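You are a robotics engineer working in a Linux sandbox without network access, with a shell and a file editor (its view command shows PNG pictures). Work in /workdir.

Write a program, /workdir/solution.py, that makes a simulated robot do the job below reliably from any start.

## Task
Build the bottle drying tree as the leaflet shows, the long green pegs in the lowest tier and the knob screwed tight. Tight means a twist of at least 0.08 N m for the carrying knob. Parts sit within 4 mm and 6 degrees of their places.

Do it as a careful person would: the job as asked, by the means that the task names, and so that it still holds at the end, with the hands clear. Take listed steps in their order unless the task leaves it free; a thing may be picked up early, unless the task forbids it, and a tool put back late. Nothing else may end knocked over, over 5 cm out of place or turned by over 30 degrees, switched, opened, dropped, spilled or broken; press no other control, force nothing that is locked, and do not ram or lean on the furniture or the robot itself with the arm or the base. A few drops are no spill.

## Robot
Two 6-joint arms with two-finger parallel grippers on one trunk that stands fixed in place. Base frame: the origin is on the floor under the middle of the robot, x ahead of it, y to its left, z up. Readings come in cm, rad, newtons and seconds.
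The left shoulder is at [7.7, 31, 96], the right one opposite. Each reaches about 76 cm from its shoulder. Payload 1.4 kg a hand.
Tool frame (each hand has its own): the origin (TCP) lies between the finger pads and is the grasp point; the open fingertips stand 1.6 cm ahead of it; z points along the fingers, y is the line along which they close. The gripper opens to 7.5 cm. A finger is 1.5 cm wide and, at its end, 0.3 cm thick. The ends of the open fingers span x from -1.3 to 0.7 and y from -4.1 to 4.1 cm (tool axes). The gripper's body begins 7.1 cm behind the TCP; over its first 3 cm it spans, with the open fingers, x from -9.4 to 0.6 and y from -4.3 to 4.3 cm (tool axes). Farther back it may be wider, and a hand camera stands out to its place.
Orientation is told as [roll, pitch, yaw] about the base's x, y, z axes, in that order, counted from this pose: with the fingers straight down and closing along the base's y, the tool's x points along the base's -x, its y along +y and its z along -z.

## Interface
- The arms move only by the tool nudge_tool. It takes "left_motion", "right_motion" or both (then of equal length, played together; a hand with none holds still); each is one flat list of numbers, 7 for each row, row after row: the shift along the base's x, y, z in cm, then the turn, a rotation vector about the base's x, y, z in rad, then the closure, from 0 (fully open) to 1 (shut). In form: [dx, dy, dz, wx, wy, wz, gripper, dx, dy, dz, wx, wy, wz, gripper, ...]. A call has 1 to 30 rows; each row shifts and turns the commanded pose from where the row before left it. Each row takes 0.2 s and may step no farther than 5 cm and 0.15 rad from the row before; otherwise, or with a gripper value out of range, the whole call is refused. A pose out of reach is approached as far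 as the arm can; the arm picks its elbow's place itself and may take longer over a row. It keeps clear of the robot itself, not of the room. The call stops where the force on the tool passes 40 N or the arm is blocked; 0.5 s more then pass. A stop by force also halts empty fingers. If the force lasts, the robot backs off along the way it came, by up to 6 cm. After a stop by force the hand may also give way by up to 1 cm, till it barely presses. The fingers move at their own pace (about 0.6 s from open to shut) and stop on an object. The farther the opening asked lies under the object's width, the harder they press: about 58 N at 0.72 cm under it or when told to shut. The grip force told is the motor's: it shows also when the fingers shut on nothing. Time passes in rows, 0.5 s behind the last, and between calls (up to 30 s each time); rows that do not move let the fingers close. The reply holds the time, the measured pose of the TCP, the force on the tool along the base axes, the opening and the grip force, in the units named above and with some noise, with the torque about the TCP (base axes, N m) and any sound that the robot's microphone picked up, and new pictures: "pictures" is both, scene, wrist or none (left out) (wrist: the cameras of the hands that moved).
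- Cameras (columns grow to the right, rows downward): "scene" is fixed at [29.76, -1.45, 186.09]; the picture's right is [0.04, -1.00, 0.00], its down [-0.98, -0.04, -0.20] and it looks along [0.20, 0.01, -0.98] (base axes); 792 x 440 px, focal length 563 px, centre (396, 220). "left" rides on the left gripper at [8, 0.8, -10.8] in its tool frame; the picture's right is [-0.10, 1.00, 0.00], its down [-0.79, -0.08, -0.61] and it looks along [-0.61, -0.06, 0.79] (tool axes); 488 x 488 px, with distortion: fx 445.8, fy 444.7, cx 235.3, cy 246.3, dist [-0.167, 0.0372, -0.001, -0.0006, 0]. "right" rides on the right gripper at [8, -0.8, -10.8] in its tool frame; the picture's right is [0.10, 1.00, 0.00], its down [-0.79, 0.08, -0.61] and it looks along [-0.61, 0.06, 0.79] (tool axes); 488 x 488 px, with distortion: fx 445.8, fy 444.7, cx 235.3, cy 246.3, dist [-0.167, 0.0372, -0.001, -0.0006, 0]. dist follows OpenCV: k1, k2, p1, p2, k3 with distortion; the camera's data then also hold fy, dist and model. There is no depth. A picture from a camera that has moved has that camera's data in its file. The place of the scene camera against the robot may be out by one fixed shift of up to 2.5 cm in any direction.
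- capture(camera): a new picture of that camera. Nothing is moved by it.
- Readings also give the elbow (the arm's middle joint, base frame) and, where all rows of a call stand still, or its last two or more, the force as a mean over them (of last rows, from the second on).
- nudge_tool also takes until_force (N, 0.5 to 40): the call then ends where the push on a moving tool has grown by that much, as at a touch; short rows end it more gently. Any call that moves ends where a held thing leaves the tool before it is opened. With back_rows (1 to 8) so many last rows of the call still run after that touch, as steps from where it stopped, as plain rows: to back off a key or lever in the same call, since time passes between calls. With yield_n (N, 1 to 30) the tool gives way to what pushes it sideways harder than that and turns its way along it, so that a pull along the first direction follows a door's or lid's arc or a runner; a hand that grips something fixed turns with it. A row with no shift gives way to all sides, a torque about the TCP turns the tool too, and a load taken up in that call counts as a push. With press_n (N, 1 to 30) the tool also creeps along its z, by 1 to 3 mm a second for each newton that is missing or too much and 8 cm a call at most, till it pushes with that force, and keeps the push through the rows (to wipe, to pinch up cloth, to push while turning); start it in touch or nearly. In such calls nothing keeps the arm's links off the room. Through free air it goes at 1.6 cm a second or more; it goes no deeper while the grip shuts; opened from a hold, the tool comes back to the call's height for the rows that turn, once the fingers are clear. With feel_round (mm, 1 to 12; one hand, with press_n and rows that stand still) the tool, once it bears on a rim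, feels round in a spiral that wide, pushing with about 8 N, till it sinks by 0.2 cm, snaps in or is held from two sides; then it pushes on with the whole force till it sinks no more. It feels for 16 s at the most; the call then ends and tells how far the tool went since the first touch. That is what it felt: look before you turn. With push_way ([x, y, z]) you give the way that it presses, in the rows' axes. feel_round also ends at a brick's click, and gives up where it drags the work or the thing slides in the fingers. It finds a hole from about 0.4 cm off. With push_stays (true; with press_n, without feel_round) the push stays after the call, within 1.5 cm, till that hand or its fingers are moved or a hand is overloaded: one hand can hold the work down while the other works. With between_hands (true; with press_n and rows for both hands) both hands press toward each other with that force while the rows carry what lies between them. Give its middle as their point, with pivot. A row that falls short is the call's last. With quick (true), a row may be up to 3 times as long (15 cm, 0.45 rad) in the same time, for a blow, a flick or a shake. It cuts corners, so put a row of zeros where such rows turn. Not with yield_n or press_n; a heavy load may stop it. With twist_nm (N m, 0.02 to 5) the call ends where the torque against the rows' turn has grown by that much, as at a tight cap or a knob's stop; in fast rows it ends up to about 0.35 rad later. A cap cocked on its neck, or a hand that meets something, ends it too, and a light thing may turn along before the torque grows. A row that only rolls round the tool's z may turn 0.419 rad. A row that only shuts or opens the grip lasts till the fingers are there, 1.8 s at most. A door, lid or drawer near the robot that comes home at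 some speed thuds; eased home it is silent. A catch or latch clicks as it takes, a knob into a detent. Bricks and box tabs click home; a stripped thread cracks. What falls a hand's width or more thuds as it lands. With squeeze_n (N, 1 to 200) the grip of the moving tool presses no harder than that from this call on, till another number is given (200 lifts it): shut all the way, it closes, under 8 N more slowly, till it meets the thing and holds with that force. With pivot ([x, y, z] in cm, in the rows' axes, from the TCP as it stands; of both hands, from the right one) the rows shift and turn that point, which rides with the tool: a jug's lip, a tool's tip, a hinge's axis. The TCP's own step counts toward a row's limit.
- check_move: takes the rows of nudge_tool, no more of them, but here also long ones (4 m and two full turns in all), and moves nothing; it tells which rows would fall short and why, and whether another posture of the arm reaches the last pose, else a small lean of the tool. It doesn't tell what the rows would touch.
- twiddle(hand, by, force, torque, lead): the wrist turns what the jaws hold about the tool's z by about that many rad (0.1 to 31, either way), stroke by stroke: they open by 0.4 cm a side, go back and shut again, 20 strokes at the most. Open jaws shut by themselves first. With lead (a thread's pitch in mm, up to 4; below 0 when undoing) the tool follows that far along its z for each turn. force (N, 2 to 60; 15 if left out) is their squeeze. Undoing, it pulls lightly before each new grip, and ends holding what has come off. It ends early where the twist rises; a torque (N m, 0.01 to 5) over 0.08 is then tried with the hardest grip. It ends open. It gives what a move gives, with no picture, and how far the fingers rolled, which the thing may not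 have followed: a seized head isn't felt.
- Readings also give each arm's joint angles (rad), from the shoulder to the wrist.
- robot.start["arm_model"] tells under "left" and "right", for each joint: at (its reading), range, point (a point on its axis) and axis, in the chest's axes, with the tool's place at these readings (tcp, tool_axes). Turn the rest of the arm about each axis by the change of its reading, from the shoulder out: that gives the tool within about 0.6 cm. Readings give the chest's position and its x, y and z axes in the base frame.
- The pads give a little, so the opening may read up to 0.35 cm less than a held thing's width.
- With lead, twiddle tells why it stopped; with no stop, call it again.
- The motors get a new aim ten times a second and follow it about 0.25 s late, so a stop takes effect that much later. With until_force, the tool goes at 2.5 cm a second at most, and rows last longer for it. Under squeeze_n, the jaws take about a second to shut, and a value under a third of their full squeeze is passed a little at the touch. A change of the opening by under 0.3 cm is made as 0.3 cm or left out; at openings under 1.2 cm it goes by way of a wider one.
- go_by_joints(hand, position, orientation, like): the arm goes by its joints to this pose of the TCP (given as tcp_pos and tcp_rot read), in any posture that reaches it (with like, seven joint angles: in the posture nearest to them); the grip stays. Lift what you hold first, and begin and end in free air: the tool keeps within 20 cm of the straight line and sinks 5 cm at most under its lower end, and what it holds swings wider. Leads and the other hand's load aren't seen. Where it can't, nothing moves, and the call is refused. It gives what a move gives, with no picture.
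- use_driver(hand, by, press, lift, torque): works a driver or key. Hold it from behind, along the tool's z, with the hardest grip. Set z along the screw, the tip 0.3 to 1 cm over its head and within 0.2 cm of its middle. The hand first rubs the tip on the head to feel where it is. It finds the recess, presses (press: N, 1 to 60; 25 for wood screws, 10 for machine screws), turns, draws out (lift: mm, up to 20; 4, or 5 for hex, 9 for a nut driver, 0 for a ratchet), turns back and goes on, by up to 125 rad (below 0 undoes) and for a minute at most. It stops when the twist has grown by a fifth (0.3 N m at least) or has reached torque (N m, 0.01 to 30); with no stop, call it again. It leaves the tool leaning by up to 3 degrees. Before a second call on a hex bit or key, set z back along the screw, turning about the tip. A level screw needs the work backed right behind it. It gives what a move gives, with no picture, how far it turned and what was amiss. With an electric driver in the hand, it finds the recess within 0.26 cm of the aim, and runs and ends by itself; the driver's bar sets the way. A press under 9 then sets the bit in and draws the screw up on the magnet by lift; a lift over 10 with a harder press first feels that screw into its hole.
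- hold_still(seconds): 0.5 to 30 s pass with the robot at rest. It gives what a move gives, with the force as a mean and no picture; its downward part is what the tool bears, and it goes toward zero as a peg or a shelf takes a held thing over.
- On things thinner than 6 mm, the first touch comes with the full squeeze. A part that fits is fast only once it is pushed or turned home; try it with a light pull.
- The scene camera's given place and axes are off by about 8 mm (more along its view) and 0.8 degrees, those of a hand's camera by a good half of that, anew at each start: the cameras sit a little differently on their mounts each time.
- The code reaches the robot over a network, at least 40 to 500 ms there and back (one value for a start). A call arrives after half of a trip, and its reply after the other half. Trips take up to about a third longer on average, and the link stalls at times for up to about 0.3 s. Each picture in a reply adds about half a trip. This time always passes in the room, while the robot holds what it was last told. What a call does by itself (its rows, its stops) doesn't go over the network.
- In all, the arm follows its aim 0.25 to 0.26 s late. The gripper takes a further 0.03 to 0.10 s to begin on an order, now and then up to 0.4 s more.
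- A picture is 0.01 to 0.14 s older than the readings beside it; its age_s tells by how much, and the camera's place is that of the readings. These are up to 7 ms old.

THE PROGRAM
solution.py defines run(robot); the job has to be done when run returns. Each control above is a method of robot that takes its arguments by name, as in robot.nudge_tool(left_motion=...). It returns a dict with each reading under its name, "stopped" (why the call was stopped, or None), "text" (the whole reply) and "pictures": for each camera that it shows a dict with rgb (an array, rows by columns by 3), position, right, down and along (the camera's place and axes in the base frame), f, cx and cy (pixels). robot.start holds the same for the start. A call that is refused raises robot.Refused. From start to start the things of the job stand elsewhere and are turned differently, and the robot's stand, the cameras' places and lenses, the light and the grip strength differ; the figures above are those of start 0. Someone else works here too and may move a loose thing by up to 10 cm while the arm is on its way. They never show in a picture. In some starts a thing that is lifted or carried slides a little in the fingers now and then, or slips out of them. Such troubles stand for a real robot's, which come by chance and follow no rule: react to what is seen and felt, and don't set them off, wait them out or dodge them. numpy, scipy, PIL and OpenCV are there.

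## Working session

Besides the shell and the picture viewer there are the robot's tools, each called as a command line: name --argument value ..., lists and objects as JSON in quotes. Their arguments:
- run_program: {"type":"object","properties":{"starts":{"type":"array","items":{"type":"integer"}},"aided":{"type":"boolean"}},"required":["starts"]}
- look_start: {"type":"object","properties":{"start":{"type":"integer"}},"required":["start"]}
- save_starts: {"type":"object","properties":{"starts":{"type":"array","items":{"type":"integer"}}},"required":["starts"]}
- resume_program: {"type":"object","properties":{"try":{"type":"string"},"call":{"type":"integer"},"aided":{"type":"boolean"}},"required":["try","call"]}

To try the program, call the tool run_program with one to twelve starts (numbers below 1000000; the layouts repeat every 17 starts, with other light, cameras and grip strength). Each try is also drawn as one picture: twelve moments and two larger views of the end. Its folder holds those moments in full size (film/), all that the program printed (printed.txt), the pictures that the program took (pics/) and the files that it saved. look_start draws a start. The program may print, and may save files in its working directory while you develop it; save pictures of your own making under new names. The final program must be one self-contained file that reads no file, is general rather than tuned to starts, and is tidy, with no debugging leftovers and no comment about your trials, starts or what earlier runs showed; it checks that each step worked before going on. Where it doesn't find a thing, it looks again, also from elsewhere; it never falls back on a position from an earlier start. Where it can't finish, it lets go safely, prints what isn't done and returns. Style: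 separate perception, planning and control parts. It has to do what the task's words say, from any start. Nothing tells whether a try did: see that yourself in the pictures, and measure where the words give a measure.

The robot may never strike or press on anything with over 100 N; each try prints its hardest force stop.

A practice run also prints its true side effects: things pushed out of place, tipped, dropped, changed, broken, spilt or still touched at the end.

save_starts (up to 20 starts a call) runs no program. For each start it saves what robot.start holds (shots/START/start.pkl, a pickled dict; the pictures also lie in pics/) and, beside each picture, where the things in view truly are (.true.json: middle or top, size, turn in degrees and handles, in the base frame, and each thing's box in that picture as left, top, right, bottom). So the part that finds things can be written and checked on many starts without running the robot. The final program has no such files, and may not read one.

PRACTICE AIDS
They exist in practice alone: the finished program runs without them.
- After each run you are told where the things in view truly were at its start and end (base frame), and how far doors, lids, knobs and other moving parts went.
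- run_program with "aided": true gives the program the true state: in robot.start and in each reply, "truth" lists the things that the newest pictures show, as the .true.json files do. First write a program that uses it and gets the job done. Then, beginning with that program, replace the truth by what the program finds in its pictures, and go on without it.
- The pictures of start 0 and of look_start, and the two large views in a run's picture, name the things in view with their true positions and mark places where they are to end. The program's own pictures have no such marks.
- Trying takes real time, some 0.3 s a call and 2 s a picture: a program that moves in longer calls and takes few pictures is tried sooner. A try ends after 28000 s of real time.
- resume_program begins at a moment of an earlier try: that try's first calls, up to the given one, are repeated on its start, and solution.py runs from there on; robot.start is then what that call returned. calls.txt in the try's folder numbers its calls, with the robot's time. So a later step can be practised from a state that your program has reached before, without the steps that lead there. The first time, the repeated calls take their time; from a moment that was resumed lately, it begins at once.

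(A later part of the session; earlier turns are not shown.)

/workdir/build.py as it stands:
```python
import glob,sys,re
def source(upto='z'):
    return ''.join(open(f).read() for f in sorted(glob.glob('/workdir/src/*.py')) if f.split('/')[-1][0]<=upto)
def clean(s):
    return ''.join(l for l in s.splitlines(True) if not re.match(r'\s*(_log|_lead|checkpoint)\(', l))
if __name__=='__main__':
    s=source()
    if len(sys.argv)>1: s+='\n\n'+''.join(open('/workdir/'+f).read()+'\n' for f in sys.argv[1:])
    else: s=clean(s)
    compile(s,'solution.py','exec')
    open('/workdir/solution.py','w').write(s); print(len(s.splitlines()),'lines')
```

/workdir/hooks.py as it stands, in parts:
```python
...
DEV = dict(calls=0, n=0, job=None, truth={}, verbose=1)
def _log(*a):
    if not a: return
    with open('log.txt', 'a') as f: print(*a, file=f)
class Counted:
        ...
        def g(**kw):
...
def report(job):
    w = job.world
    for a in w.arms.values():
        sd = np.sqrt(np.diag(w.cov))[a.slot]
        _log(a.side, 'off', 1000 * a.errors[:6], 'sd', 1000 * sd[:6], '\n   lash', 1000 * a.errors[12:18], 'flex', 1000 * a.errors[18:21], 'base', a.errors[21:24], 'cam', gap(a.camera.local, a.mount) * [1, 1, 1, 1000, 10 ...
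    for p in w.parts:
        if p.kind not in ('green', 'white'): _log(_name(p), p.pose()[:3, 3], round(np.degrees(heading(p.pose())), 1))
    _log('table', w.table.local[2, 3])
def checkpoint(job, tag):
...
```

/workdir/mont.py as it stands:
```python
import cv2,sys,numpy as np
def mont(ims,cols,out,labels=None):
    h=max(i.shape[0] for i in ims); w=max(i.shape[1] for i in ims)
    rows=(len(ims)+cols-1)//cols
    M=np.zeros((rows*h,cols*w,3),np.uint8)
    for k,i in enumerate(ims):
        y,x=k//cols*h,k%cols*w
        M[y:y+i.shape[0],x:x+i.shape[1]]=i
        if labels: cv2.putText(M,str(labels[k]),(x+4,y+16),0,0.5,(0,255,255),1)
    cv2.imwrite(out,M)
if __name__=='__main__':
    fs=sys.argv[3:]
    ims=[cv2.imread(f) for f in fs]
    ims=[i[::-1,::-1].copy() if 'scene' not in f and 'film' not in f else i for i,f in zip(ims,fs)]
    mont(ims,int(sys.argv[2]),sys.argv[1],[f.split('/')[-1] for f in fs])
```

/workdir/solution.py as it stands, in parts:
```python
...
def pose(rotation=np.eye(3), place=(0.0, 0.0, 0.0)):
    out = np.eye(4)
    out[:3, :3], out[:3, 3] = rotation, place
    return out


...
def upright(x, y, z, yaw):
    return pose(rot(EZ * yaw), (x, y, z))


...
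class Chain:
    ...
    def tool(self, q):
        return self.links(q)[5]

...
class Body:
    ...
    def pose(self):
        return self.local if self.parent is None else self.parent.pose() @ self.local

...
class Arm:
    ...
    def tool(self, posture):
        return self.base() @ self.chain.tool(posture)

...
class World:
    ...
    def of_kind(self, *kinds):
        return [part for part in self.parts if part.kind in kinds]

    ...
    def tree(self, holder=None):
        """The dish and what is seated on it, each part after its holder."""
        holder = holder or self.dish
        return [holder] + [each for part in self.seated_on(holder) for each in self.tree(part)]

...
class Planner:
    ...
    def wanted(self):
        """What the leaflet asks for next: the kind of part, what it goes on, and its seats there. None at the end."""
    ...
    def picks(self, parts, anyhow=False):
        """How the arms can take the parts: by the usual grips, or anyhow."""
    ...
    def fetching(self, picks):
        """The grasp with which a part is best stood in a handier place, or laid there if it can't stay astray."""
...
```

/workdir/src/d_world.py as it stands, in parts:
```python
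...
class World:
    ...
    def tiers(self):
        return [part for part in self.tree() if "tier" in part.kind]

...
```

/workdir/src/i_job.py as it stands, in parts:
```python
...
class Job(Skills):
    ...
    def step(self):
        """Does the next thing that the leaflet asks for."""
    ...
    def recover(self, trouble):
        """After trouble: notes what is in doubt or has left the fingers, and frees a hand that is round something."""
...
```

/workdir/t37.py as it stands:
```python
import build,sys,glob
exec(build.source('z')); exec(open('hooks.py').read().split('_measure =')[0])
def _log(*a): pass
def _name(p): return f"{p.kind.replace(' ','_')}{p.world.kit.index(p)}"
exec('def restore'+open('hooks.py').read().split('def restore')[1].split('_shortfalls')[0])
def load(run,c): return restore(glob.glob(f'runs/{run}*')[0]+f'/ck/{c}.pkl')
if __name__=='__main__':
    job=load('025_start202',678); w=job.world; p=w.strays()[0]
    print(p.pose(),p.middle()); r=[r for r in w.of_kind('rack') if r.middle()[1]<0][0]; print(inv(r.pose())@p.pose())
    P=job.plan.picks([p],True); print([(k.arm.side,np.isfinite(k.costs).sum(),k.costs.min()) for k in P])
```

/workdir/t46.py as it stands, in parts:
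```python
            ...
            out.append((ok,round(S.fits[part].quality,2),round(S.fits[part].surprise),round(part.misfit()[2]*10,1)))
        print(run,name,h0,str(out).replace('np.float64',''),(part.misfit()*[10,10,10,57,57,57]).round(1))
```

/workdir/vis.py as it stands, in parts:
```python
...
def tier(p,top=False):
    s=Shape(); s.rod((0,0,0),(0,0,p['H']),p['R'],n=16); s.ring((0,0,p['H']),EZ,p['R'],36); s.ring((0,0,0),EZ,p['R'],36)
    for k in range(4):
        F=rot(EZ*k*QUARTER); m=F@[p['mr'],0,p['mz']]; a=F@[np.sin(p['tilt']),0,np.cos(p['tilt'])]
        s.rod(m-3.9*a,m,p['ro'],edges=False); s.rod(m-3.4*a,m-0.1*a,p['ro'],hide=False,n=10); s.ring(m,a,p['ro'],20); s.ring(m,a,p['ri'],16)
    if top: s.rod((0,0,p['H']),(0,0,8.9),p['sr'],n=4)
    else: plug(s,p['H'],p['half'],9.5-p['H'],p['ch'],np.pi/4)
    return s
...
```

View /workdir/v/a.png

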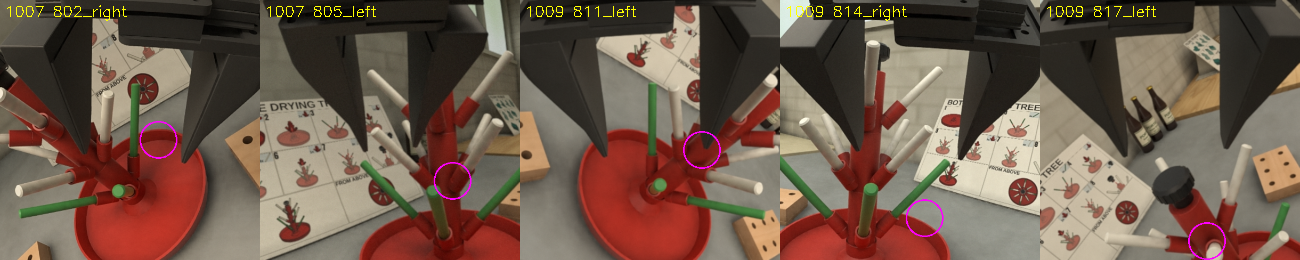

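run_program --starts '[1010,1011,1012,1013,1014,1015,1016,1017,1018,1019]' --aided false

```text
start 1010: the program ran to its end; ended at 1861 s after 803 calls; force stops 0; side effects: none; picture: runs/033_start1010/film.png
truly, at the start (base frame, cm): drip dish middle [55.9, -3.8, 76.7], turned -83.0 degrees; tree tier middle [58.2, 24.9, 78.7], turned 93.0 degrees; long bottle peg middle [46.3, -33.7, 81.3], turned -105.0 degrees; long bottle peg middle [47.5, -29.3, 81.3], turned -105.0 degrees; long bottle peg middle [47.4, 28.5, 81.3], turned -104.0 degrees; long bottle peg middle [46.3, 24.0, 81.3], turned -104.0 degrees; tree tier middle [68.2, 39.4, 78.7], turned 101.0 degrees; short bottle peg middle [41.7, -32.5, 79.5], turned -105.0 degrees; short bottle peg middle [42.8, -28.1, 79.5], turned -105.0 degrees; short bottle peg middle [44.0, -23.6, 79.5], turned -105.0 degrees; short bottle peg middle [48.7, -24.8, 79.5], turned -105.0 degrees; top tier middle [82.1, -36.4, 78.4], turned 63.0 degrees; short bottle peg middle [40.6, 20.7, 79.5], turned -104.0 degrees; short bottle peg middle [41.7, 25.2, 79.5], turned -104.0 degrees; short bottle peg middle [42.8, 29.6, 79.5], turned -104.0 degrees; short bottle peg middle [45.2, 19.6, 79.5], turned -104.0 degrees
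truly, at the end (base frame, cm): drip dish middle [50.3, 1.0, 76.7], turned -82.0 degrees; tree tier middle [50.3, 1.0, 89.7], turned -40.0 degrees; long bottle peg middle [43.3, 0.1, 84.1], turned -62.0 degrees; long bottle peg middle [51.0, -6.0, 84.1], turned -160.0 degrees; long bottle peg middle [49.4, 7.9, 84.1], turned -152.0 degrees; long bottle peg middle [57.2, 1.7, 84.1], turned 175.0 degrees; tree tier middle [50.3, 1.0, 82.2], turned 97.0 degrees; short bottle peg middle [44.5, 0.6, 97.8], turned 172.0 degrees; short bottle peg middle [49.9, 6.8, 97.8], turned 36.0 degrees; short bottle peg middle [56.1, 1.3, 97.8], turned 28.0 degrees; short bottle peg middle [45.8, 4.7, 90.3], turned -154.0 degrees; top tier middle [50.3, 1.0, 96.9], turned -176.0 degrees; short bottle peg middle [50.7, -4.9, 97.8], turned 28.0 degrees; short bottle peg middle [46.6, -3.5, 90.3], turned -18.0 degrees; short bottle peg middle [54.7, -2.8, 90.3], turned 63.0 degrees; short bottle peg middle [54.0, 5.5, 90.3], turned 144.0 degrees
Setback: the white has missed its seat
The knob has been turned home with a twist of 0.23 N m.
The tree is built and the knob is tight.

start 1011: the program ran to its end; ended at 606 s after 247 calls; force stops 0; side effects: none; picture: runs/033_start1011/film.png
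truly, at the start (base frame, cm): drip dish middle [64.5, -4.4, 76.7], turned -175.0 degrees; tree tier middle [59.7, 17.2, 78.7], turned -89.0 degrees; long bottle peg middle [48.9, -35.2, 81.3], turned -101.0 degrees; long bottle peg middle [49.7, -30.7, 81.3], turned -101.0 degrees; long bottle peg middle [49.7, 24.9, 81.3], turned -90.0 degrees; long bottle peg middle [49.6, 20.3, 81.3], turned -90.0 degrees; tree tier middle [73.7, 31.8, 78.7], turned -5.0 degrees; short bottle peg middle [44.1, -34.3, 79.5], turned -101.0 degrees; short bottle peg middle [45.0, -29.8, 79.5], turned -101.0 degrees; short bottle peg middle [45.9, -25.3, 79.5], turned -101.0 degrees; short bottle peg middle [50.6, -26.2, 79.5], turned -101.0 degrees; top tier middle [67.8, -27.2, 78.4], turned -28.0 degrees; short bottle peg middle [44.8, 15.7, 79.5], turned -90.0 degrees; short bottle peg middle [44.8, 20.3, 79.5], turned -90.0 degrees; short bottle peg middle [44.9, 24.9, 79.5], turned -90.0 degrees; short bottle peg middle [49.6, 15.7, 79.5], turned -90.0 degrees
truly, at the end (base frame, cm): drip dish middle [51.2, -2.1, 76.7], turned -89.0 degrees; tree tier middle [51.2, -2.1, 82.2], turned 1.0 degrees; long bottle peg middle [58.2, -1.8, 84.1], turned -17.0 degrees; long bottle peg middle [51.4, -9.1, 84.1], turned 8.0 degrees; long bottle peg middle [51.0, 5.0, 84.1], turned -76.0 degrees; long bottle peg middle [44.2, -2.3, 84.1], turned 63.0 degrees; tree tier middle [82.4, 33.0, 78.7], turned 0.0 degrees; short bottle peg middle [44.0, -34.3, 79.5], turned -101.0 degrees; short bottle peg middle [44.9, -29.7, 79.5], turned -101.0 degrees; short bottle peg middle [45.8, -25.2, 79.5], turned -101.0 degrees; short bottle peg middle [50.6, -26.2, 79.5], turned -101.0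 degrees; top tier middle [67.8, -27.2, 78.4], turned -28.0 degrees; short bottle peg middle [44.8, 15.8, 79.5], turned -90.0 degrees; short bottle peg middle [44.8, 20.4, 79.5], turned -90.0 degrees; short bottle peg middle [44.8, 25.0, 79.5], turned -90.0 degrees; short bottle peg middle [49.6, 15.8, 79.5], turned -90.0 degrees
Setback: the tier is not seen where it was
Setback: no tier can be found and brought to the tree
Setback: no tier can be found and brought to the tree
Setback: no tier can be found and brought to the tree
Setback: no tier can be found and brought to the tree
Setback: no tier can be found and brought to the tree
Setback: no tier can be found and brought to the tree
Setback: no tier can be found and brought to the tree
Setback: no tier can be found and brought to the tree
Setback: no tier can be found and brought to the tree
Not done: 8 x short white peg not on the tree; 1 x top tier not on the tree; 1 x tier not on the tree; 1 x knob not on the tree; the knob is not screwed tight

start 1012: the program ran to its end; ended at 1975 s after 767 calls; force stops 0; side effects: none; picture: runs/033_start1012/film.png
truly, at the start (base frame, cm): drip dish middle [57.1, 5.4, 76.7], turned -93.0 degrees; tree tier middle [61.8, 26.4, 78.7], turned -110.0 degrees; long bottle peg middle [50.6, -29.0, 81.3], turned -86.0 degrees; long bottle peg middle [50.2, -24.4, 81.3], turned -86.0 degrees; long bottle peg middle [45.8, 31.6, 81.3], turned -105.0 degrees; long bottle peg middle [44.6, 27.1, 81.3], turned -105.0 degrees; tree tier middle [56.6, 41.3, 78.7], turned 1.0 degrees; short bottle peg middle [45.8, -29.4, 79.5], turned -86.0 degrees; short bottle peg middle [45.4, -24.8, 79.5], turned -86.0 degrees; short bottle peg middle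 [45.1, -20.2, 79.5], turned -86.0 degrees; short bottle peg middle [49.9, -19.8, 79.5], turned -86.0 degrees; top tier middle [61.3, -17.2, 78.4], turned -71.0 degrees; short bottle peg middle [38.8, 23.9, 79.5], turned -105.0 degrees; short bottle peg middle [39.9, 28.3, 79.5], turned -105.0 degrees; short bottle peg middle [41.1, 32.8, 79.5], turned -105.0 degrees; short bottle peg middle [43.4, 22.7, 79.5], turned -105.0 degrees
truly, at the end (base frame, cm): drip dish middle [48.2, 1.3, 76.7], turned 110.0 degrees; tree tier middle [48.2, 1.4, 89.7], turned 152.0 degrees; long bottle peg middle [45.9, 8.0, 84.1], turned 170.0 degrees; long bottle peg middle [41.5, -0.9, 84.1], turned 180.0 degrees; long bottle peg middle [50.4, -5.3, 84.1], turned 42.0 degrees; long bottle peg middle [54.8, 3.5, 84.1], turned 7.0 degrees; tree tier middle [48.2, 1.3, 82.2], turned -162.0 degrees; short bottle peg middle [53.8, 3.0, 97.8], turned 134.0 degrees; short bottle peg middle [42.5, -0.2, 97.8], turned -171.0 degrees; short bottle peg middle [46.6, 7.0, 97.8], turned 44.0 degrees; short bottle peg middle [43.0, 4.1, 90.3], turned -131.0 degrees; top tier middle [48.2, 1.4, 96.9], turned 106.0 degrees; short bottle peg middle [49.7, -4.3, 97.8], turned 29.0 degrees; short bottle peg middle [45.3, -3.8, 90.3], turned -15.0 degrees; short bottle peg middle [53.3, -1.5, 90.3], turned 75.0 degrees; short bottle peg middle [51.0, 6.5, 90.3], turned 165.0 degrees
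The knob has been turned home with a twist of 0.22 N m.
The tree is built and the knob is tight.

start 1013: the program ran to its end; ended at 1823 s after 777 calls; force stops 0; side effects: none; picture: runs/033_start1013/film.png
truly, at the start (base frame, cm): drip dish middle [51.8, -8.6, 76.7], turned -90.0 degrees; tree tier middle [70.5, 11.9, 78.7], turned -5.0 degrees; long bottle peg middle [47.2, -37.7, 81.3], turned -128.0 degrees; long bottle peg middle [50.0, -34.1, 81.3], turned -128.0 degrees; long bottle peg middle [53.8, 26.5, 81.3], turned -65.0 degrees; long bottle peg middle [55.7, 22.3, 81.3], turned -65.0 degrees; tree tier middle [73.3, 29.5, 78.7], turned -104.0 degrees; short bottle peg middle [43.4, -34.7, 79.5], turned -128.0 degrees; short bottle peg middle [46.3, -31.1, 79.5], turned -128.0 degrees; short bottle peg middle [49.1, -27.5, 79.5], turned -128.0 degrees; short bottle peg middle [52.9, -30.4, 79.5], turned -128.0 degrees; top tier middle [68.2, -31.6, 78.4], turned 160.0 degrees; short bottle peg middle [53.2, 16.1, 79.5], turned -65.0 degrees; short bottle peg middle [51.3, 20.3, 79.5], turned -65.0 degrees; short bottle peg middle [49.4, 24.5, 79.5], turned -65.0 degrees; short bottle peg middle [57.6, 18.1, 79.5], turned -65.0 degrees
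truly, at the end (base frame, cm): drip dish middle [50.4, -1.3, 76.7], turned -2.0 degrees; tree tier middle [50.4, -1.3, 82.2], turned -3.0 degrees; long bottle peg middle [50.0, -8.3, 84.1], turned 68.0 degrees; long bottle peg middle [57.4, -1.7, 84.1], turned -80.0 degrees; long bottle peg middle [50.9, 5.7, 84.1], turned -45.0 degrees; long bottle peg middle [43.4, -0.9, 84.1], turned 74.0 degrees; tree tier middle [50.4, -1.3, 89.7], turned -139.0 degrees; short bottle peg middle [54.2, -5.7, 90.3], turned -135.0 degrees; short bottle peg middle [49.9, -7.1, 97.8], turned -130.0 degrees; short bottle peg middle [44.6, -0.7, 97.8], turned -141.0 degrees; short bottle peg middle [45.9, -5.0, 90.3], turned -73.0 degrees; top tier middle [50.4, -1.3, 96.9], turned 175.0 degrees; short bottle peg middle [54.8, 2.6, 90.3], turned -60.0 degrees; short bottle peg middle [50.9, 4.6, 97.8], turned -89.0 degrees; short bottle peg middle [56.2, -1.8, 97.8], turned -137.0 degrees; short bottle peg middle [46.6, 3.2, 90.3], turned -98.0 degrees
Setback: the tier is not seen where it was
The knob has been turned home with a twist of 0.23 N m.
The tree is built and the knob is tight.

start 1014: the program ran to its end; ended at 1728 s after 744 calls; force stops 0; side effects: none; picture: runs/033_start1014/film.png
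truly, at the start (base frame, cm): drip dish middle [48.7, 2.3, 76.7], turned 1.0 degrees; tree tier middle [67.5, 23.6, 78.7], turned -88.0 degrees; long bottle peg middle [53.6, -33.5, 81.3], turned -97.0 degrees; long bottle peg middle [54.2, -28.9, 81.3], turned -97.0 degrees; long bottle peg middle [44.7, 32.3, 81.3], turned -89.0 degrees; long bottle peg middle [44.9, 27.7, 81.3], turned -89.0 degrees; tree tier middle [56.1, 39.8, 78.7], turned 18.0 degrees; short bottle peg middle [48.8, -32.9, 79.5], turned -97.0 degrees; short bottle peg middle [49.4, -28.3, 79.5], turned -97.0 degrees; short bottle peg middle [49.9, -23.8, 79.5], turned -97.0 degrees; short bottle peg middle [54.7, -24.3, 79.5], turned -97.0 degrees; top tier middle [61.2, -45.8, 78.4], turned -9.0 degrees; short bottle peg middle [40.2, 22.9, 79.5], turned -89.0 degrees; short bottle peg middle [40.1, 27.5, 79.5], turned -89.0 degrees; short bottle peg middle [39.9, 32.1, 79.5], turned -89.0 degrees; short bottle peg middle [45.0, 23.1, 79.5], turned -89.0 degrees
truly, at the end (base frame, cm): drip dish middle [48.3, 1.3, 76.7], turned 124.0 degrees; tree tier middle [48.3, 1.3, 89.7], turned 75.0 degrees; long bottle peg middle [44.6, 7.3, 84.1], turned 99.0 degrees; long bottle peg middle [54.3, 5.0, 84.1], turned -26.0 degrees; long bottle peg middle [52.0, -4.6, 84.1], turned -69.0 degrees; long bottle peg middle [42.4, -2.3, 84.1], turned 98.0 degrees; tree tier middle [48.3, 1.3, 82.2], turned 122.0 degrees; short bottle peg middle [43.2, -1.5, 97.8], turned -157.0 degrees; short bottle peg middle [45.5, 6.4, 97.8], turned 101.0 degrees; short bottle peg middle [42.7, 2.9, 90.3], turned 89.0 degrees; short bottle peg middle [49.8, 7.0, 90.3], turned 82.0 degrees; top tier middle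 [48.3, 1.3, 96.9], turned -61.0 degrees; short bottle peg middle [46.8, -4.3, 90.3], turned 141.0 degrees; short bottle peg middle [53.4, 4.2, 97.8], turned 161.0 degrees; short bottle peg middle [51.2, -3.7, 97.8], turned 137.0 degrees; short bottle peg middle [54.0, -0.1, 90.3], turned 47.0 degrees
Setback: the tier is not seen where it was
The knob has been turned home with a twist of 0.32 N m.
The tree is built and the knob is tight.

start 1015: the program ran to its end; ended at 2071 s after 744 calls; force stops 0; side effects: none; picture: runs/033_start1015/film.png
truly, at the start (base frame, cm): drip dish middle [58.7, -3.2, 76.7], turned -109.0 degrees; tree tier middle [64.8, 22.5, 78.7], turned -27.0 degrees; long bottle peg middle [46.7, -33.5, 81.3], turned -62.0 degrees; long bottle peg middle [44.6, -29.4, 81.3], turned -62.0 degrees; long bottle peg middle [48.0, 27.9, 81.3], turned -66.0 degrees; long bottle peg middle [49.8, 23.7, 81.3], turned -66.0 degrees; tree tier middle [64.6, 44.5, 78.7], turned -27.0 degrees; short bottle peg middle [42.5, -35.7, 79.5], turned -62.0 degrees; short bottle peg middle [40.4, -31.7, 79.5], turned -62.0 degrees; short bottle peg middle [38.2, -27.6, 79.5], turned -62.0 degrees; short bottle peg middle [42.5, -25.4, 79.5], turned -62.0 degrees; top tier middle [60.5, -27.2, 78.4], turned 116.0 degrees; short bottle peg middle [47.3, 17.6, 79.5], turned -66.0 degrees; short bottle peg middle [45.4, 21.8, 79.5], turned -66.0 degrees; short bottle peg middle [43.6, 26.0, 79.5], turned -66.0 degrees; short bottle peg middle [51.7, 19.5, 79.5], turned -66.0 degrees
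truly, at the end (base frame, cm): drip dish middle [51.2, 1.3, 76.7], turned -9.0 degrees; tree tier middle [51.2, 1.3, 89.7], turned 123.0 degrees; long bottle peg middle [52.5, 8.2, 84.1], turned 103.0 degrees; long bottle peg middle [44.3, 2.6, 84.1], turned 38.0 degrees; long bottle peg middle [50.0, -5.6, 84.1], turned 14.0 degrees; tree tier middle [51.2, 1.3, 82.2], turned -11.0 degrees; short bottle peg middle [48.0, 6.2, 90.3], turned -171.0 degrees; short bottle peg middle [52.6, 7.0, 97.8], turned -179.0 degrees; short bottle peg middle [45.5, 2.6, 97.8], turned -170.0 degrees; short bottle peg middle [56.1, 4.4, 90.3], turned 102.0 degrees; top tier middle [51.2, 1.3, 96.9], turned -13.0 degrees; short bottle peg middle [56.9, -0.1, 97.8], turned 109.0 degrees; short bottle peg middle [49.9, -4.4, 97.8], turned 121.0 degrees; short bottle peg middle [46.3, -2.0, 90.3], turned 127.0 degrees; short bottle peg middle [54.4, -3.6, 90.3], turned 46.0 degrees; carrying knob middle [51.2, 1.3, 101.7], turned -84.0 degrees
The knob has been turned home with a twist of 0.22 N m.
The tree is built and the knob is tight.

start 1016: the program ran to its end; ended at 1763 s after 779 calls; force stops 0; side effects: none; picture: runs/033_start1016/film.png
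truly, at the start (base frame, cm): drip dish middle [59.4, 4.9, 76.7], turned 90.0 degrees; tree tier middle [65.8, 27.7, 78.7], turned -99.0 degrees; long bottle peg middle [45.7, -23.0, 81.3], turned -81.0 degrees; long bottle peg middle [44.9, -18.4, 81.3], turned -81.0 degrees; long bottle peg middle [54.1, 33.2, 81.3], turned -110.0 degrees; long bottle peg middle [52.6, 28.9, 81.3], turned -110.0 degrees; tree tier middle [56.2, 52.4, 78.7], turned -39.0 degrees; short bottle peg middle [40.9, -23.8, 79.5], turned -81.0 degrees; short bottle peg middle [40.2, -19.2, 79.5], turned -81.0 degrees; short bottle peg middle [39.5, -14.7, 79.5], turned -81.0 degrees; short bottle peg middle [44.2, -13.9, 79.5], turned -81.0 degrees; top tier middle [58.2, -18.9, 78.4], turned 159.0 degrees; short bottle peg middle [46.5, 26.2, 79.5], turned -110.0 degrees; short bottle peg middle [48.0, 30.5, 79.5], turned -110.0 degrees; short bottle peg middle [49.6, 34.9, 79.5], turned -110.0 degrees; short bottle peg middle [51.0, 24.6, 79.5], turned -110.0 degrees
truly, at the end (base frame, cm): drip dish middle [50.5, 4.8, 76.7], turned -46.0 degrees; tree tier middle [50.5, 4.8, 89.7], turned 176.0 degrees; long bottle peg middle [45.4, 0.0, 84.1], turned -156.0 degrees; long bottle peg middle [45.8, 10.0, 84.1], turned 71.0 degrees; long bottle peg middle [55.7, 9.5, 84.1], turned -2.0 degrees; long bottle peg middle [55.2, -0.5, 84.1], turned 97.0 degrees; tree tier middle [50.5, 4.8, 82.2], turned 132.0 degrees; short bottle peg middle [46.1, 0.9, 97.8], turned -128.0 degrees; short bottle peg middle [46.7, 9.2, 97.8], turned 69.0 degrees; short bottle peg middle [54.9, 8.5, 97.8], turned 64.0 degrees; short bottle peg middle [44.7, 5.1, 90.3], turned -126.0 degrees; top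 tier middle [50.5, 4.8, 96.9], turned -49.0 degrees; short bottle peg middle [54.3, 0.4, 97.8], turned 47.0 degrees; short bottle peg middle [50.1, -1.1, 90.3], turned 20.0 degrees; short bottle peg middle [56.3, 4.4, 90.3], turned 110.0 degrees; short bottle peg middle [51.0, 10.6, 90.3], turned 169.0 degrees
The knob has been turned home with a twist of 0.25 N m.
The tree is built and the knob is tight.

start 1017: the program ran to its end; ended at 1850 s after 758 calls; force stops 0; side effects: none; picture: runs/033_start1017/film.png
truly, at the start (base frame, cm): drip dish middle [61.5, 7.0, 76.7], turned -90.0 degrees; tree tier middle [72.7, 28.7, 78.7], turned 76.0 degrees; long bottle peg middle [47.4, -24.7, 81.3], turned -97.0 degrees; long bottle peg middle [47.9, -20.1, 81.3], turned -97.0 degrees; long bottle peg middle [53.7, 33.8, 81.3], turned -94.0 degrees; long bottle peg middle [53.4, 29.2, 81.3], turned -94.0 degrees; tree tier middle [61.6, 47.4, 78.7], turned -139.0 degrees; short bottle peg middle [42.6, -24.0, 79.5], turned -97.0 degrees; short bottle peg middle [43.2, -19.5, 79.5], turned -97.0 degrees; short bottle peg middle [43.8, -14.9, 79.5], turned -97.0 degrees; short bottle peg middle [48.5, -15.5, 79.5], turned -97.0 degrees; top tier middle [67.8, -12.6, 78.4], turned 83.0 degrees; short bottle peg middle [48.3, 24.9, 79.5], turned -94.0 degrees; short bottle peg middle [48.6, 29.5, 79.5], turned -94.0 degrees; short bottle peg middle [48.9, 34.1, 79.5], turned -94.0 degrees; short bottle peg middle [53.1, 24.6, 79.5], turned -94.0 degrees
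truly, at the end (base frame, cm): drip dish middle [49.8, 2.8, 76.7], turned -42.0 degrees; tree tier middle [49.8, 2.8, 89.7], turned 0.0 degrees; long bottle peg middle [44.9, -2.3, 84.1], turned 57.0 degrees; long bottle peg middle [54.8, -2.1, 84.1], turned -121.0 degrees; long bottle peg middle [44.7, 7.7, 84.1], turned -102.0 degrees; long bottle peg middle [54.6, 8.0, 84.1], turned -127.0 degrees; tree tier middle [49.8, 2.8, 82.2], turned -134.0 degrees; short bottle peg middle [43.9, 2.9, 90.3], turned -62.0 degrees; short bottle peg middle [45.6, -1.2, 97.8], turned -159.0 degrees; short bottle peg middle [45.8, 7.1, 97.8], turned 57.0 degrees; short bottle peg middle [54.0, 6.9, 97.8], turned 127.0 degrees; top tier middle [49.8, 2.8, 96.9], turned -46.0 degrees; short bottle peg middle [49.8, -3.0, 90.3], turned 151.0 degrees; short bottle peg middle [53.8, -1.4, 97.8], turned 76.0 degrees; short bottle peg middle [55.6, 2.8, 90.3], turned 111.0 degrees; short bottle peg middle [49.8, 8.7, 90.3], turned -170.0 degrees
The knob has been turned home with a twist of 0.31 N m.
The tree is built and the knob is tight.

start 1018: the program ran to its end; ended at 1881 s after 803 calls; force stops 0; side effects: none; picture: runs/033_start1018/film.png
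truly, at the start (base frame, cm): drip dish middle [60.6, 0.5, 76.7], turned -89.0 degrees; tree tier middle [59.5, 22.0, 78.7], turned -64.0 degrees; long bottle peg middle [42.1, -19.1, 81.3], turned -96.0 degrees; long bottle peg middle [42.6, -14.5, 81.3], turned -96.0 degrees; long bottle peg middle [43.3, 34.3, 81.3], turned -75.0 degrees; long bottle peg middle [44.5, 29.8, 81.3], turned -75.0 degrees; tree tier middle [61.0, 40.2, 78.7], turned 37.0 degrees; short bottle peg middle [37.4, -18.6, 79.5], turned -96.0 degrees; short bottle peg middle [37.8, -14.0, 79.5], turned -96.0 degrees; short bottle peg middle [38.3, -9.4, 79.5], turned -96.0 degrees; short bottle peg middle [43.0, -9.9, 79.5], turned -96.0 degrees; top tier middle [64.7, -21.1, 78.4], turned 26.0 degrees; short bottle peg middle [41.0, 24.2, 79.5], turned -75.0 degrees; short bottle peg middle [39.9, 28.6, 79.5], turned -75.0 degrees; short bottle peg middle [38.7, 33.1, 79.5], turned -75.0 degrees; short bottle peg middle [45.7, 25.4, 79.5], turned -75.0 degrees
truly, at the end (base frame, cm): drip dish middle [56.7, 3.7, 76.7], turned 117.0 degrees; tree tier middle [56.7, 3.7, 89.7], turned -111.0 degrees; long bottle peg middle [50.3, 0.8, 84.1], turned 166.0 degrees; long bottle peg middle [53.7, 10.1, 84.1], turned 38.0 degrees; long bottle peg middle [59.6, -2.7, 84.1], turned 134.0 degrees; long bottle peg middle [63.0, 6.6, 84.1], turned 111.0 degrees; tree tier middle [56.7, 3.7, 82.2], turned -155.0 degrees; short bottle peg middle [51.3, 1.5, 97.8], turned 179.0 degrees; short bottle peg middle [54.4, 9.1, 97.8], turned 46.0 degrees; short bottle peg middle [62.1, 5.9, 97.8], turned 4.0 degrees; short bottle peg middle [51.2, 5.8, 90.3], turned -143.0 degrees; top tier middle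 [56.7, 3.7, 96.9], turned -158.0 degrees; short bottle peg middle [62.1, 1.6, 90.3], turned -140.0 degrees; short bottle peg middle [54.5, -1.7, 90.3], turned 137.0 degrees; short bottle peg middle [58.9, -1.7, 97.8], turned 47.0 degrees; short bottle peg middle [58.8, 9.1, 90.3], turned 172.0 degrees
Setback: the green has missed its seat
The knob has been turned home with a twist of 0.23 N m.
The tree is built and the knob is tight.

start 1019: the program ran to its end; ended at 1822 s after 745 calls; force stops 0; side effects: none; picture: runs/033_start1019/film.png
truly, at the start (base frame, cm): drip dish middle [53.1, 8.2, 76.7], turned 22.0 degrees; tree tier middle [76.9, 27.7, 78.7], turned -99.0 degrees; long bottle peg middle [51.8, -29.0, 81.3], turned -98.0 degrees; long bottle peg middle [52.4, -24.5, 81.3], turned -98.0 degrees; long bottle peg middle [44.5, 40.2, 81.3], turned -89.0 degrees; long bottle peg middle [44.6, 35.6, 81.3], turned -89.0 degrees; tree tier middle [58.1, 43.8, 78.7], turned 71.0 degrees; short bottle peg middle [47.0, -28.4, 79.5], turned -98.0 degrees; short bottle peg middle [47.7, -23.8, 79.5], turned -98.0 degrees; short bottle peg middle [48.3, -19.3, 79.5], turned -98.0 degrees; short bottle peg middle [53.1, -19.9, 79.5], turned -98.0 degrees; top tier middle [62.9, -25.4, 78.4], turned -7.0 degrees; short bottle peg middle [39.9, 30.9, 79.5], turned -89.0 degrees; short bottle peg middle [39.8, 35.5, 79.5], turned -89.0 degrees; short bottle peg middle [39.7, 40.1, 79.5], turned -89.0 degrees; short bottle peg middle [44.7, 31.0, 79.5], turned -89.0 degrees
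truly, at the end (base frame, cm): drip dish middle [48.4, 0.8, 76.7], turned 101.0 degrees; tree tier middle [48.4, 0.8, 89.7], turned -127.0 degrees; long bottle peg middle [55.3, 1.9, 84.1], turned -29.0 degrees; long bottle peg middle [49.5, -6.1, 84.1], turned -12.0 degrees; long bottle peg middle [41.5, -0.5, 84.1], turned -74.0 degrees; long bottle peg middle [47.2, 7.7, 84.1], turned -62.0 degrees; tree tier middle [48.4, 0.8, 82.2], turned 100.0 degrees; short bottle peg middle [49.1, -5.0, 97.8], turned -107.0 degrees; short bottle peg middle [42.6, 0.1, 97.8], turned -129.0 degrees; short bottle peg middle [53.1, -2.7, 90.3], turned -120.0 degrees; short bottle peg middle [44.8, -3.9, 90.3], turned -24.0 degrees; top tier middle [48.4, 0.8, 96.9], turned 6.0 degrees; short bottle peg middle [54.2, 1.5, 97.8], turned -167.0 degrees; short bottle peg middle [47.7, 6.6, 97.8], turned 174.0 degrees; short bottle peg middle [51.9, 5.5, 90.3], turned 168.0 degrees; short bottle peg middle [43.7, 4.3, 90.3], turned -85.0 degrees
The knob has been turned home with a twist of 0.23 N m.
The tree is built and the knob is tight.
```

```bash
cd /workdir && python3 - <<'EOF'
import glob,cv2,numpy as np
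from mont import mont
fs=sorted(glob.glob('runs/033_start1011/pics/*.png'),key=lambda f:int(f.split('/')[-1].split('_')[0]))
print([f.split('/')[-1][:-4] for f in fs[-26:]])
sc=[f for f in fs if 'scene' in f]; h=[f for f in fs if 'scene' not in f]
ims=[cv2.resize(cv2.imread(sc[-1]),None,fx=0.9,fy=0.9)]+[cv2.resize(cv2.imread(f)[::-1,::-1],(396,396)) for f in h[-2:]]
cv2.imwrite('v/a.png',np.hstack(ims))
EOF
cat > x8.py <<'EOF'
def run(robot):
    job = Job(Counted(robot)); step = job.step
    def limited():
        if len(job.world.tiers()) > 1 or job.plan.setbacks > 3: job.done = True
        else: Job.step(job)
    Job.limited = staticmethod(limited)
    trouble = None
    for _ in range(30):
        try:
            if trouble: job.recover(trouble)
            limited(); trouble, job.plan.setbacks = None, 0; checkpoint(job, 'step')
        except Trouble as setback:
            print('Setback:', setback); _log('TROUBLE', DEV['calls'], setback)
            trouble, job.plan.setbacks = setback, job.plan.setbacks + 1; checkpoint(job, 'trouble')
        if job.done: break
    report(job)
EOF
python3 build.py hooks.py x8.py
```

```text
['219_right', '220_left', '223_right', '227_right', '231_right', '232_left', '236_scene', '240_right', '247_right', '250_scene', '253_left', '260_right', '261_left', '265_right', '269_right', '273_right', '274_left', '277_scene', '278_scene', '279_scene', '280_scene', '281_scene', '282_scene', '283_scene', '284_scene', '285_scene']
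2605 lines
```

View /workdir/v/a.png

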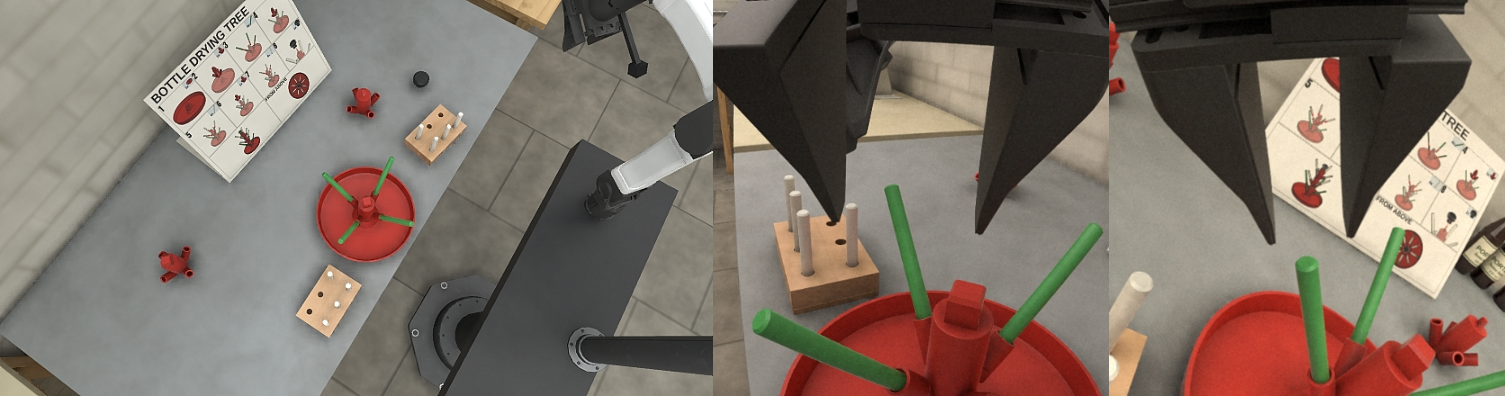

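run_program --starts '[1011]' --aided true

```text
start 1011: the program ran to its end; ended at 601 s after 246 calls; force stops 0; side effects: none; picture: runs/034_start1011/film.png
truly, at the start (base frame, cm): drip dish middle [64.5, -4.4, 76.7], turned -175.0 degrees; tree tier middle [59.7, 17.2, 78.7], turned -89.0 degrees; long bottle peg middle [48.9, -35.2, 81.3], turned -101.0 degrees; long bottle peg middle [49.7, -30.7, 81.3], turned -101.0 degrees; long bottle peg middle [49.7, 24.9, 81.3], turned -90.0 degrees; long bottle peg middle [49.6, 20.3, 81.3], turned -90.0 degrees; tree tier middle [73.7, 31.8, 78.7], turned -5.0 degrees; short bottle peg middle [44.1, -34.3, 79.5], turned -101.0 degrees; short bottle peg middle [45.0, -29.8, 79.5], turned -101.0 degrees; short bottle peg middle [45.9, -25.3, 79.5], turned -101.0 degrees; short bottle peg middle [50.6, -26.2, 79.5], turned -101.0 degrees; top tier middle [67.8, -27.2, 78.4], turned -28.0 degrees; short bottle peg middle [44.8, 15.7, 79.5], turned -90.0 degrees; short bottle peg middle [44.8, 20.3, 79.5], turned -90.0 degrees; short bottle peg middle [44.9, 24.9, 79.5], turned -90.0 degrees; short bottle peg middle [49.6, 15.7, 79.5], turned -90.0 degrees
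truly, at the end (base frame, cm): drip dish middle [51.1, -1.5, 76.7], turned -89.0 degrees; tree tier middle [51.1, -1.6, 89.7], turned -45.0 degrees; long bottle peg middle [58.1, -1.6, 84.1], turned -11.0 degrees; long bottle peg middle [51.2, -8.6, 84.1], turned 4.0 degrees; long bottle peg middle [51.1, 5.5, 84.1], turned -73.0 degrees; long bottle peg middle [44.1, -1.6, 84.1], turned 58.0 degrees; tree tier middle [51.1, -1.6, 82.2], turned 90.0 degrees; short bottle peg middle [44.1, -34.3, 79.5], turned -101.0 degrees; short bottle peg middle [45.0, -29.8, 79.5], turned -101.0 degrees; short bottle peg middle [45.9, -25.3, 79.5], turned -101.0 degrees; short bottle peg middle [50.6, -26.2, 79.5], turned -101.0 degrees; top tier middle [67.8, -27.2, 78.4], turned -28.0 degrees; short bottle peg middle [44.7, 15.7, 79.5], turned -90.0 degrees; short bottle peg middle [44.7, 20.3, 79.5], turned -90.0 degrees; short bottle peg middle [44.7, 24.9, 79.5], turned -90.0 degrees; short bottle peg middle [49.5, 15.7, 79.5], turned -90.0 degrees
```

```bash
cd /workdir && cp old/clean1.py solution.py && grep "CHECKPOINT\|BRING\|FETCH\|^left off\|^right off\|lash" runs/034_start1011/log.txt | cut -c1-200; cat > t48.py <<'EOF'
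from t37 import *
import os,time
cs=sorted(int(f[:-4]) for f in os.listdir('runs/034_start1011/ck'))
for c in cs[::-1]:
    job=load('034_start1011',c)
    if job.plan.wanted() and job.plan.wanted()[0]=='tier': break
w=job.world; tier=[p for p in w.of_kind('tier') if p not in w.tree()][0]; print(c,tier.pose()[:3,3],w.arms['left'].chain.root,w.arms['left'].errors[21:24])
off=tier.pose()[:2,3]-[73.7,31.8]
for x in (76,78,80,81,82,82.4,83,84,85,86):
  for yaw in (0.0,0.78):
    tier.local=upright(x+off[0],33+off[1],0,yaw); out=[]
    for sb in (0,3):
        job.plan.setbacks=sb; P=job.plan.picks([tier],True); g=job.plan.fetching(P)
        out.append(([(k.arm.side[0],k.grips.width,int(np.isfinite(k.costs).sum())) for k in P], g and (round(g.cost,1),g.grips.width,round(np.degrees(np.arccos(-g.tool[2,2]))))))
    print(x,yaw,out)
EOF
OMP_NUM_THREADS=1 python3 t48.py | sed 's/np.float64//g'
```

```text
BRING tier (np.float64(1.38), 'tier17', 'left', 65)
== CHECKPOINT 88 step t=243.3 cpu=16
== CHECKPOINT 100 step t=274.1 cpu=17
BRING green (np.float64(0.37), 'green11', 'right', 15)
== CHECKPOINT 127 step t=335.4 cpu=19
BRING green (np.float64(0.24), 'green9', 'right', 15)
== CHECKPOINT 153 step t=391.8 cpu=22
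BRING green (np.float64(0.55), 'green4', 'left', 20)
== CHECKPOINT 179 step t=448.8 cpu=24
BRING green None
== CHECKPOINT 192 step t=481.8 cpu=25
BRING green (np.float64(0.25), 'green6', 'left', 20)
== CHECKPOINT 218 step t=539.1 cpu=27
BRING tier (np.float64(0.39), 'tier16', 'left', 40)
== CHECKPOINT 246 step t=601.2 cpu=30
== CHECKPOINT 246 step t=601.2 cpu=30
left off [ -0.03   5.67 -15.84 -77.87  -6.94 -31.48] sd [7.78 5.73 8.12 4.02 1.79 6.5 ] 
   lash [-1.76 -0.38 -0.11 -0.4  -0.54 -0.39] flex [0.71 0.81 4.11] base [-2.58 -0.38 -0.06] cam [-0.16 -0.13  0.12 -0.12 -0.94  4.07]
right off [ -7.17   1.58  -5.66  36.79  18.95 -12.41] sd [7.78 5.17 8.26 4.35 1.61 7.21] 
   lash [-1.89 -0.42 -0.02 -0.32 -1.03 -0.29] flex [0.67 0.97 4.36] base [-0.03 -0.01 -0.38] cam [ 0.07 -0.44  0.23 -2.41 10.5   2.8 ]
218 [59.32 16.55 73.75] [ 5.99 29.99 96.02] [-2.57 -0.39 -0.09]
76 0.0 [([('l', 3.8, 68), ('l', 1.9, 4), ('l', 1.9, 24), ('l', 1.9, 21), ('l', 1.9, 14)], ((0.1), 3.8, 35)), ([('l', 3.8, 75), ('l', 1.9, 5), ('l', 1.9, 26), ('l', 1.9, 32), ('l', 1.9, 14)], ((1.1), 3.8, 50))]
76 0.78 [([('l', 3.8, 72), ('l', 1.9, 7), ('l', 1.9, 73), ('l', 1.9, 13), ('l', 1.9, 6)], ((0.1), 3.8, 35)), ([('l', 3.8, 79), ('l', 1.9, 7), ('l', 1.9, 83), ('l', 1.9, 19), ('l', 1.9, 7)], ((0.6), 3.8, 30))]
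78 0.0 [([('l', 3.8, 59), ('l', 1.9, 1), ('l', 1.9, 21), ('l', 1.9, 23), ('l', 1.9, 14)], ((0.2), 3.8, 40)), ([('l', 3.8, 70), ('l', 1.9, 6), ('l', 1.9, 28), ('l', 1.9, 32), ('l', 1.9, 16)], ((0.7), 3.8, 45))]
78 0.78 [([('l', 3.8, 59), ('l', 1.9, 3), ('l', 1.9, 79), ('l', 1.9, 34), ('l', 1.9, 6)], ((0.2), 3.8, 40)), ([('l', 3.8, 69), ('l', 1.9, 4), ('l', 1.9, 88), ('l', 1.9, 36), ('l', 1.9, 6)], ((0.6), 3.8, 45))]
80 0.0 [([('l', 3.8, 61), ('l', 1.9, 4), ('l', 1.9, 15), ('l', 1.9, 52), ('l', 1.9, 13)], ((0.2), 3.8, 45)), ([('l', 3.8, 72), ('l', 1.9, 4), ('l', 1.9, 15), ('l', 1.9, 60), ('l', 1.9, 13)], ((0.8), 3.8, 50))]
80 0.78 [([('l', 3.8, 62), ('l', 1.9, 8), ('l', 1.9, 84), ('l', 1.9, 31), ('l', 1.9, 4)], ((0.2), 3.8, 45)), ([('l', 3.8, 73), ('l', 1.9, 8), ('l', 1.9, 85), ('l', 1.9, 35), ('l', 1.9, 4)], ((0.5), 3.8, 45))]
81 0.0 [([('l', 3.8, 55), ('l', 1.9, 3), ('l', 1.9, 16), ('l', 1.9, 57), ('l', 1.9, 10)], ((0.2), 3.8, 45)), ([('l', 3.8, 67), ('l', 1.9, 3), ('l', 1.9, 19), ('l', 1.9, 63), ('l', 1.9, 10)], ((1.3), 3.8, 50))]
81 0.78 [([('l', 3.8, 52), ('l', 1.9, 6), ('l', 1.9, 82), ('l', 1.9, 39), ('l', 1.9, 3)], ((0.3), 3.8, 45)), ([('l', 3.8, 64), ('l', 1.9, 6), ('l', 1.9, 84), ('l', 1.9, 43), ('l', 1.9, 3)], ((0.5), 3.8, 45))]
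82 0.0 [([('l', 3.8, 60), ('l', 1.9, 18), ('l', 1.9, 65), ('l', 1.9, 11)], ((0.4), 3.8, 50)), ([('l', 3.8, 69), ('l', 1.9, 19), ('l', 1.9, 70), ('l', 1.9, 11)], ((0.8), 3.8, 45))]
82 0.78 [([('l', 3.8, 46), ('l', 1.9, 3), ('l', 1.9, 77), ('l', 1.9, 34), ('l', 1.9, 2)], ((0.3), 3.8, 50)), ([('l', 3.8, 55), ('l', 1.9, 3), ('l', 1.9, 82), ('l', 1.9, 39), ('l', 1.9, 3)], ((1.6), 1.9, 40))]
82.4 0.0 [([('l', 3.8, 61), ('l', 1.9, 17), ('l', 1.9, 69), ('l', 1.9, 10)], ((0.4), 3.8, 50)), ([('l', 3.8, 71), ('l', 1.9, 21), ('l', 1.9, 76), ('l', 1.9, 11)], ((0.9), 1.9, 40))]
82.4 0.78 [([('l', 3.8, 48), ('l', 1.9, 3), ('l', 1.9, 74), ('l', 1.9, 34), ('l', 1.9, 3)], ((0.4), 3.8, 50)), ([('l', 3.8, 55), ('l', 1.9, 6), ('l', 1.9, 80), ('l', 1.9, 38), ('l', 1.9, 3)], ((1.1), 1.9, 50))]
83 0.0 [([('l', 3.8, 59), ('l', 1.9, 15), ('l', 1.9, 71), ('l', 1.9, 10)], ((0.4), 3.8, 50)), ([('l', 3.8, 69), ('l', 1.9, 18), ('l', 1.9, 78), ('l', 1.9, 10)], ((1.4), 1.9, 38))]
83 0.78 [([('l', 3.8, 46), ('l', 1.9, 2), ('l', 1.9, 73), ('l', 1.9, 33), ('l', 1.9, 3)], ((0.4), 3.8, 50)), ([('l', 3.8, 61), ('l', 1.9, 4), ('l', 1.9, 77), ('l', 1.9, 37), ('l', 1.9, 3)], ((0.6), 3.8, 50))]
84 0.0 [([('l', 3.8, 61), ('l', 1.9, 10), ('l', 1.9, 72), ('l', 1.9, 8)], ((0.5), 3.8, 55)), ([('l', 3.8, 69), ('l', 1.9, 12), ('l', 1.9, 73), ('l', 1.9, 8)], ((1.4), 3.8, 65))]
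84 0.78 [([('l', 3.8, 56), ('l', 1.9, 2), ('l', 1.9, 68), ('l', 1.9, 28), ('l', 1.9, 2)], ((0.5), 3.8, 55)), ([('l', 3.8, 63), ('l', 1.9, 4), ('l', 1.9, 74), ('l', 1.9, 31), ('l', 1.9, 2)], ((1.1), 3.8, 50))]
85 0.0 [([('l', 3.8, 55), ('l', 1.9, 9), ('l', 1.9, 72), ('l', 1.9, 6)], ((0.5), 3.8, 55)), ([('l', 3.8, 64), ('l', 1.9, 11), ('l', 1.9, 76), ('l', 1.9, 6)], ((1.3), 3.8, 65))]
85 0.78 [([('l', 3.8, 48), ('l', 1.9, 1), ('l', 1.9, 54), ('l', 1.9, 24)], ((0.5), 3.8, 55)), ([('l', 3.8, 63), ('l', 1.9, 2), ('l', 1.9, 59), ('l', 1.9, 26)], ((0.9), 3.8, 55))]
86 0.0 [([('l', 3.8, 51), ('l', 1.9, 8), ('l', 1.9, 67), ('l', 1.9, 4)], ((0.6), 1.9, 49)), ([('l', 3.8, 58), ('l', 1.9, 10), ('l', 1.9, 69), ('l', 1.9, 5)], ((0.8), 1.9, 49))]
86 0.78 [([('l', 3.8, 46), ('l', 1.9, 37), ('l', 1.9, 22)], ((0.6), 3.8, 60)), ([('l', 3.8, 58), ('l', 1.9, 1), ('l', 1.9, 39), ('l', 1.9, 24)], ((1.9), 3.8, 60))]
```

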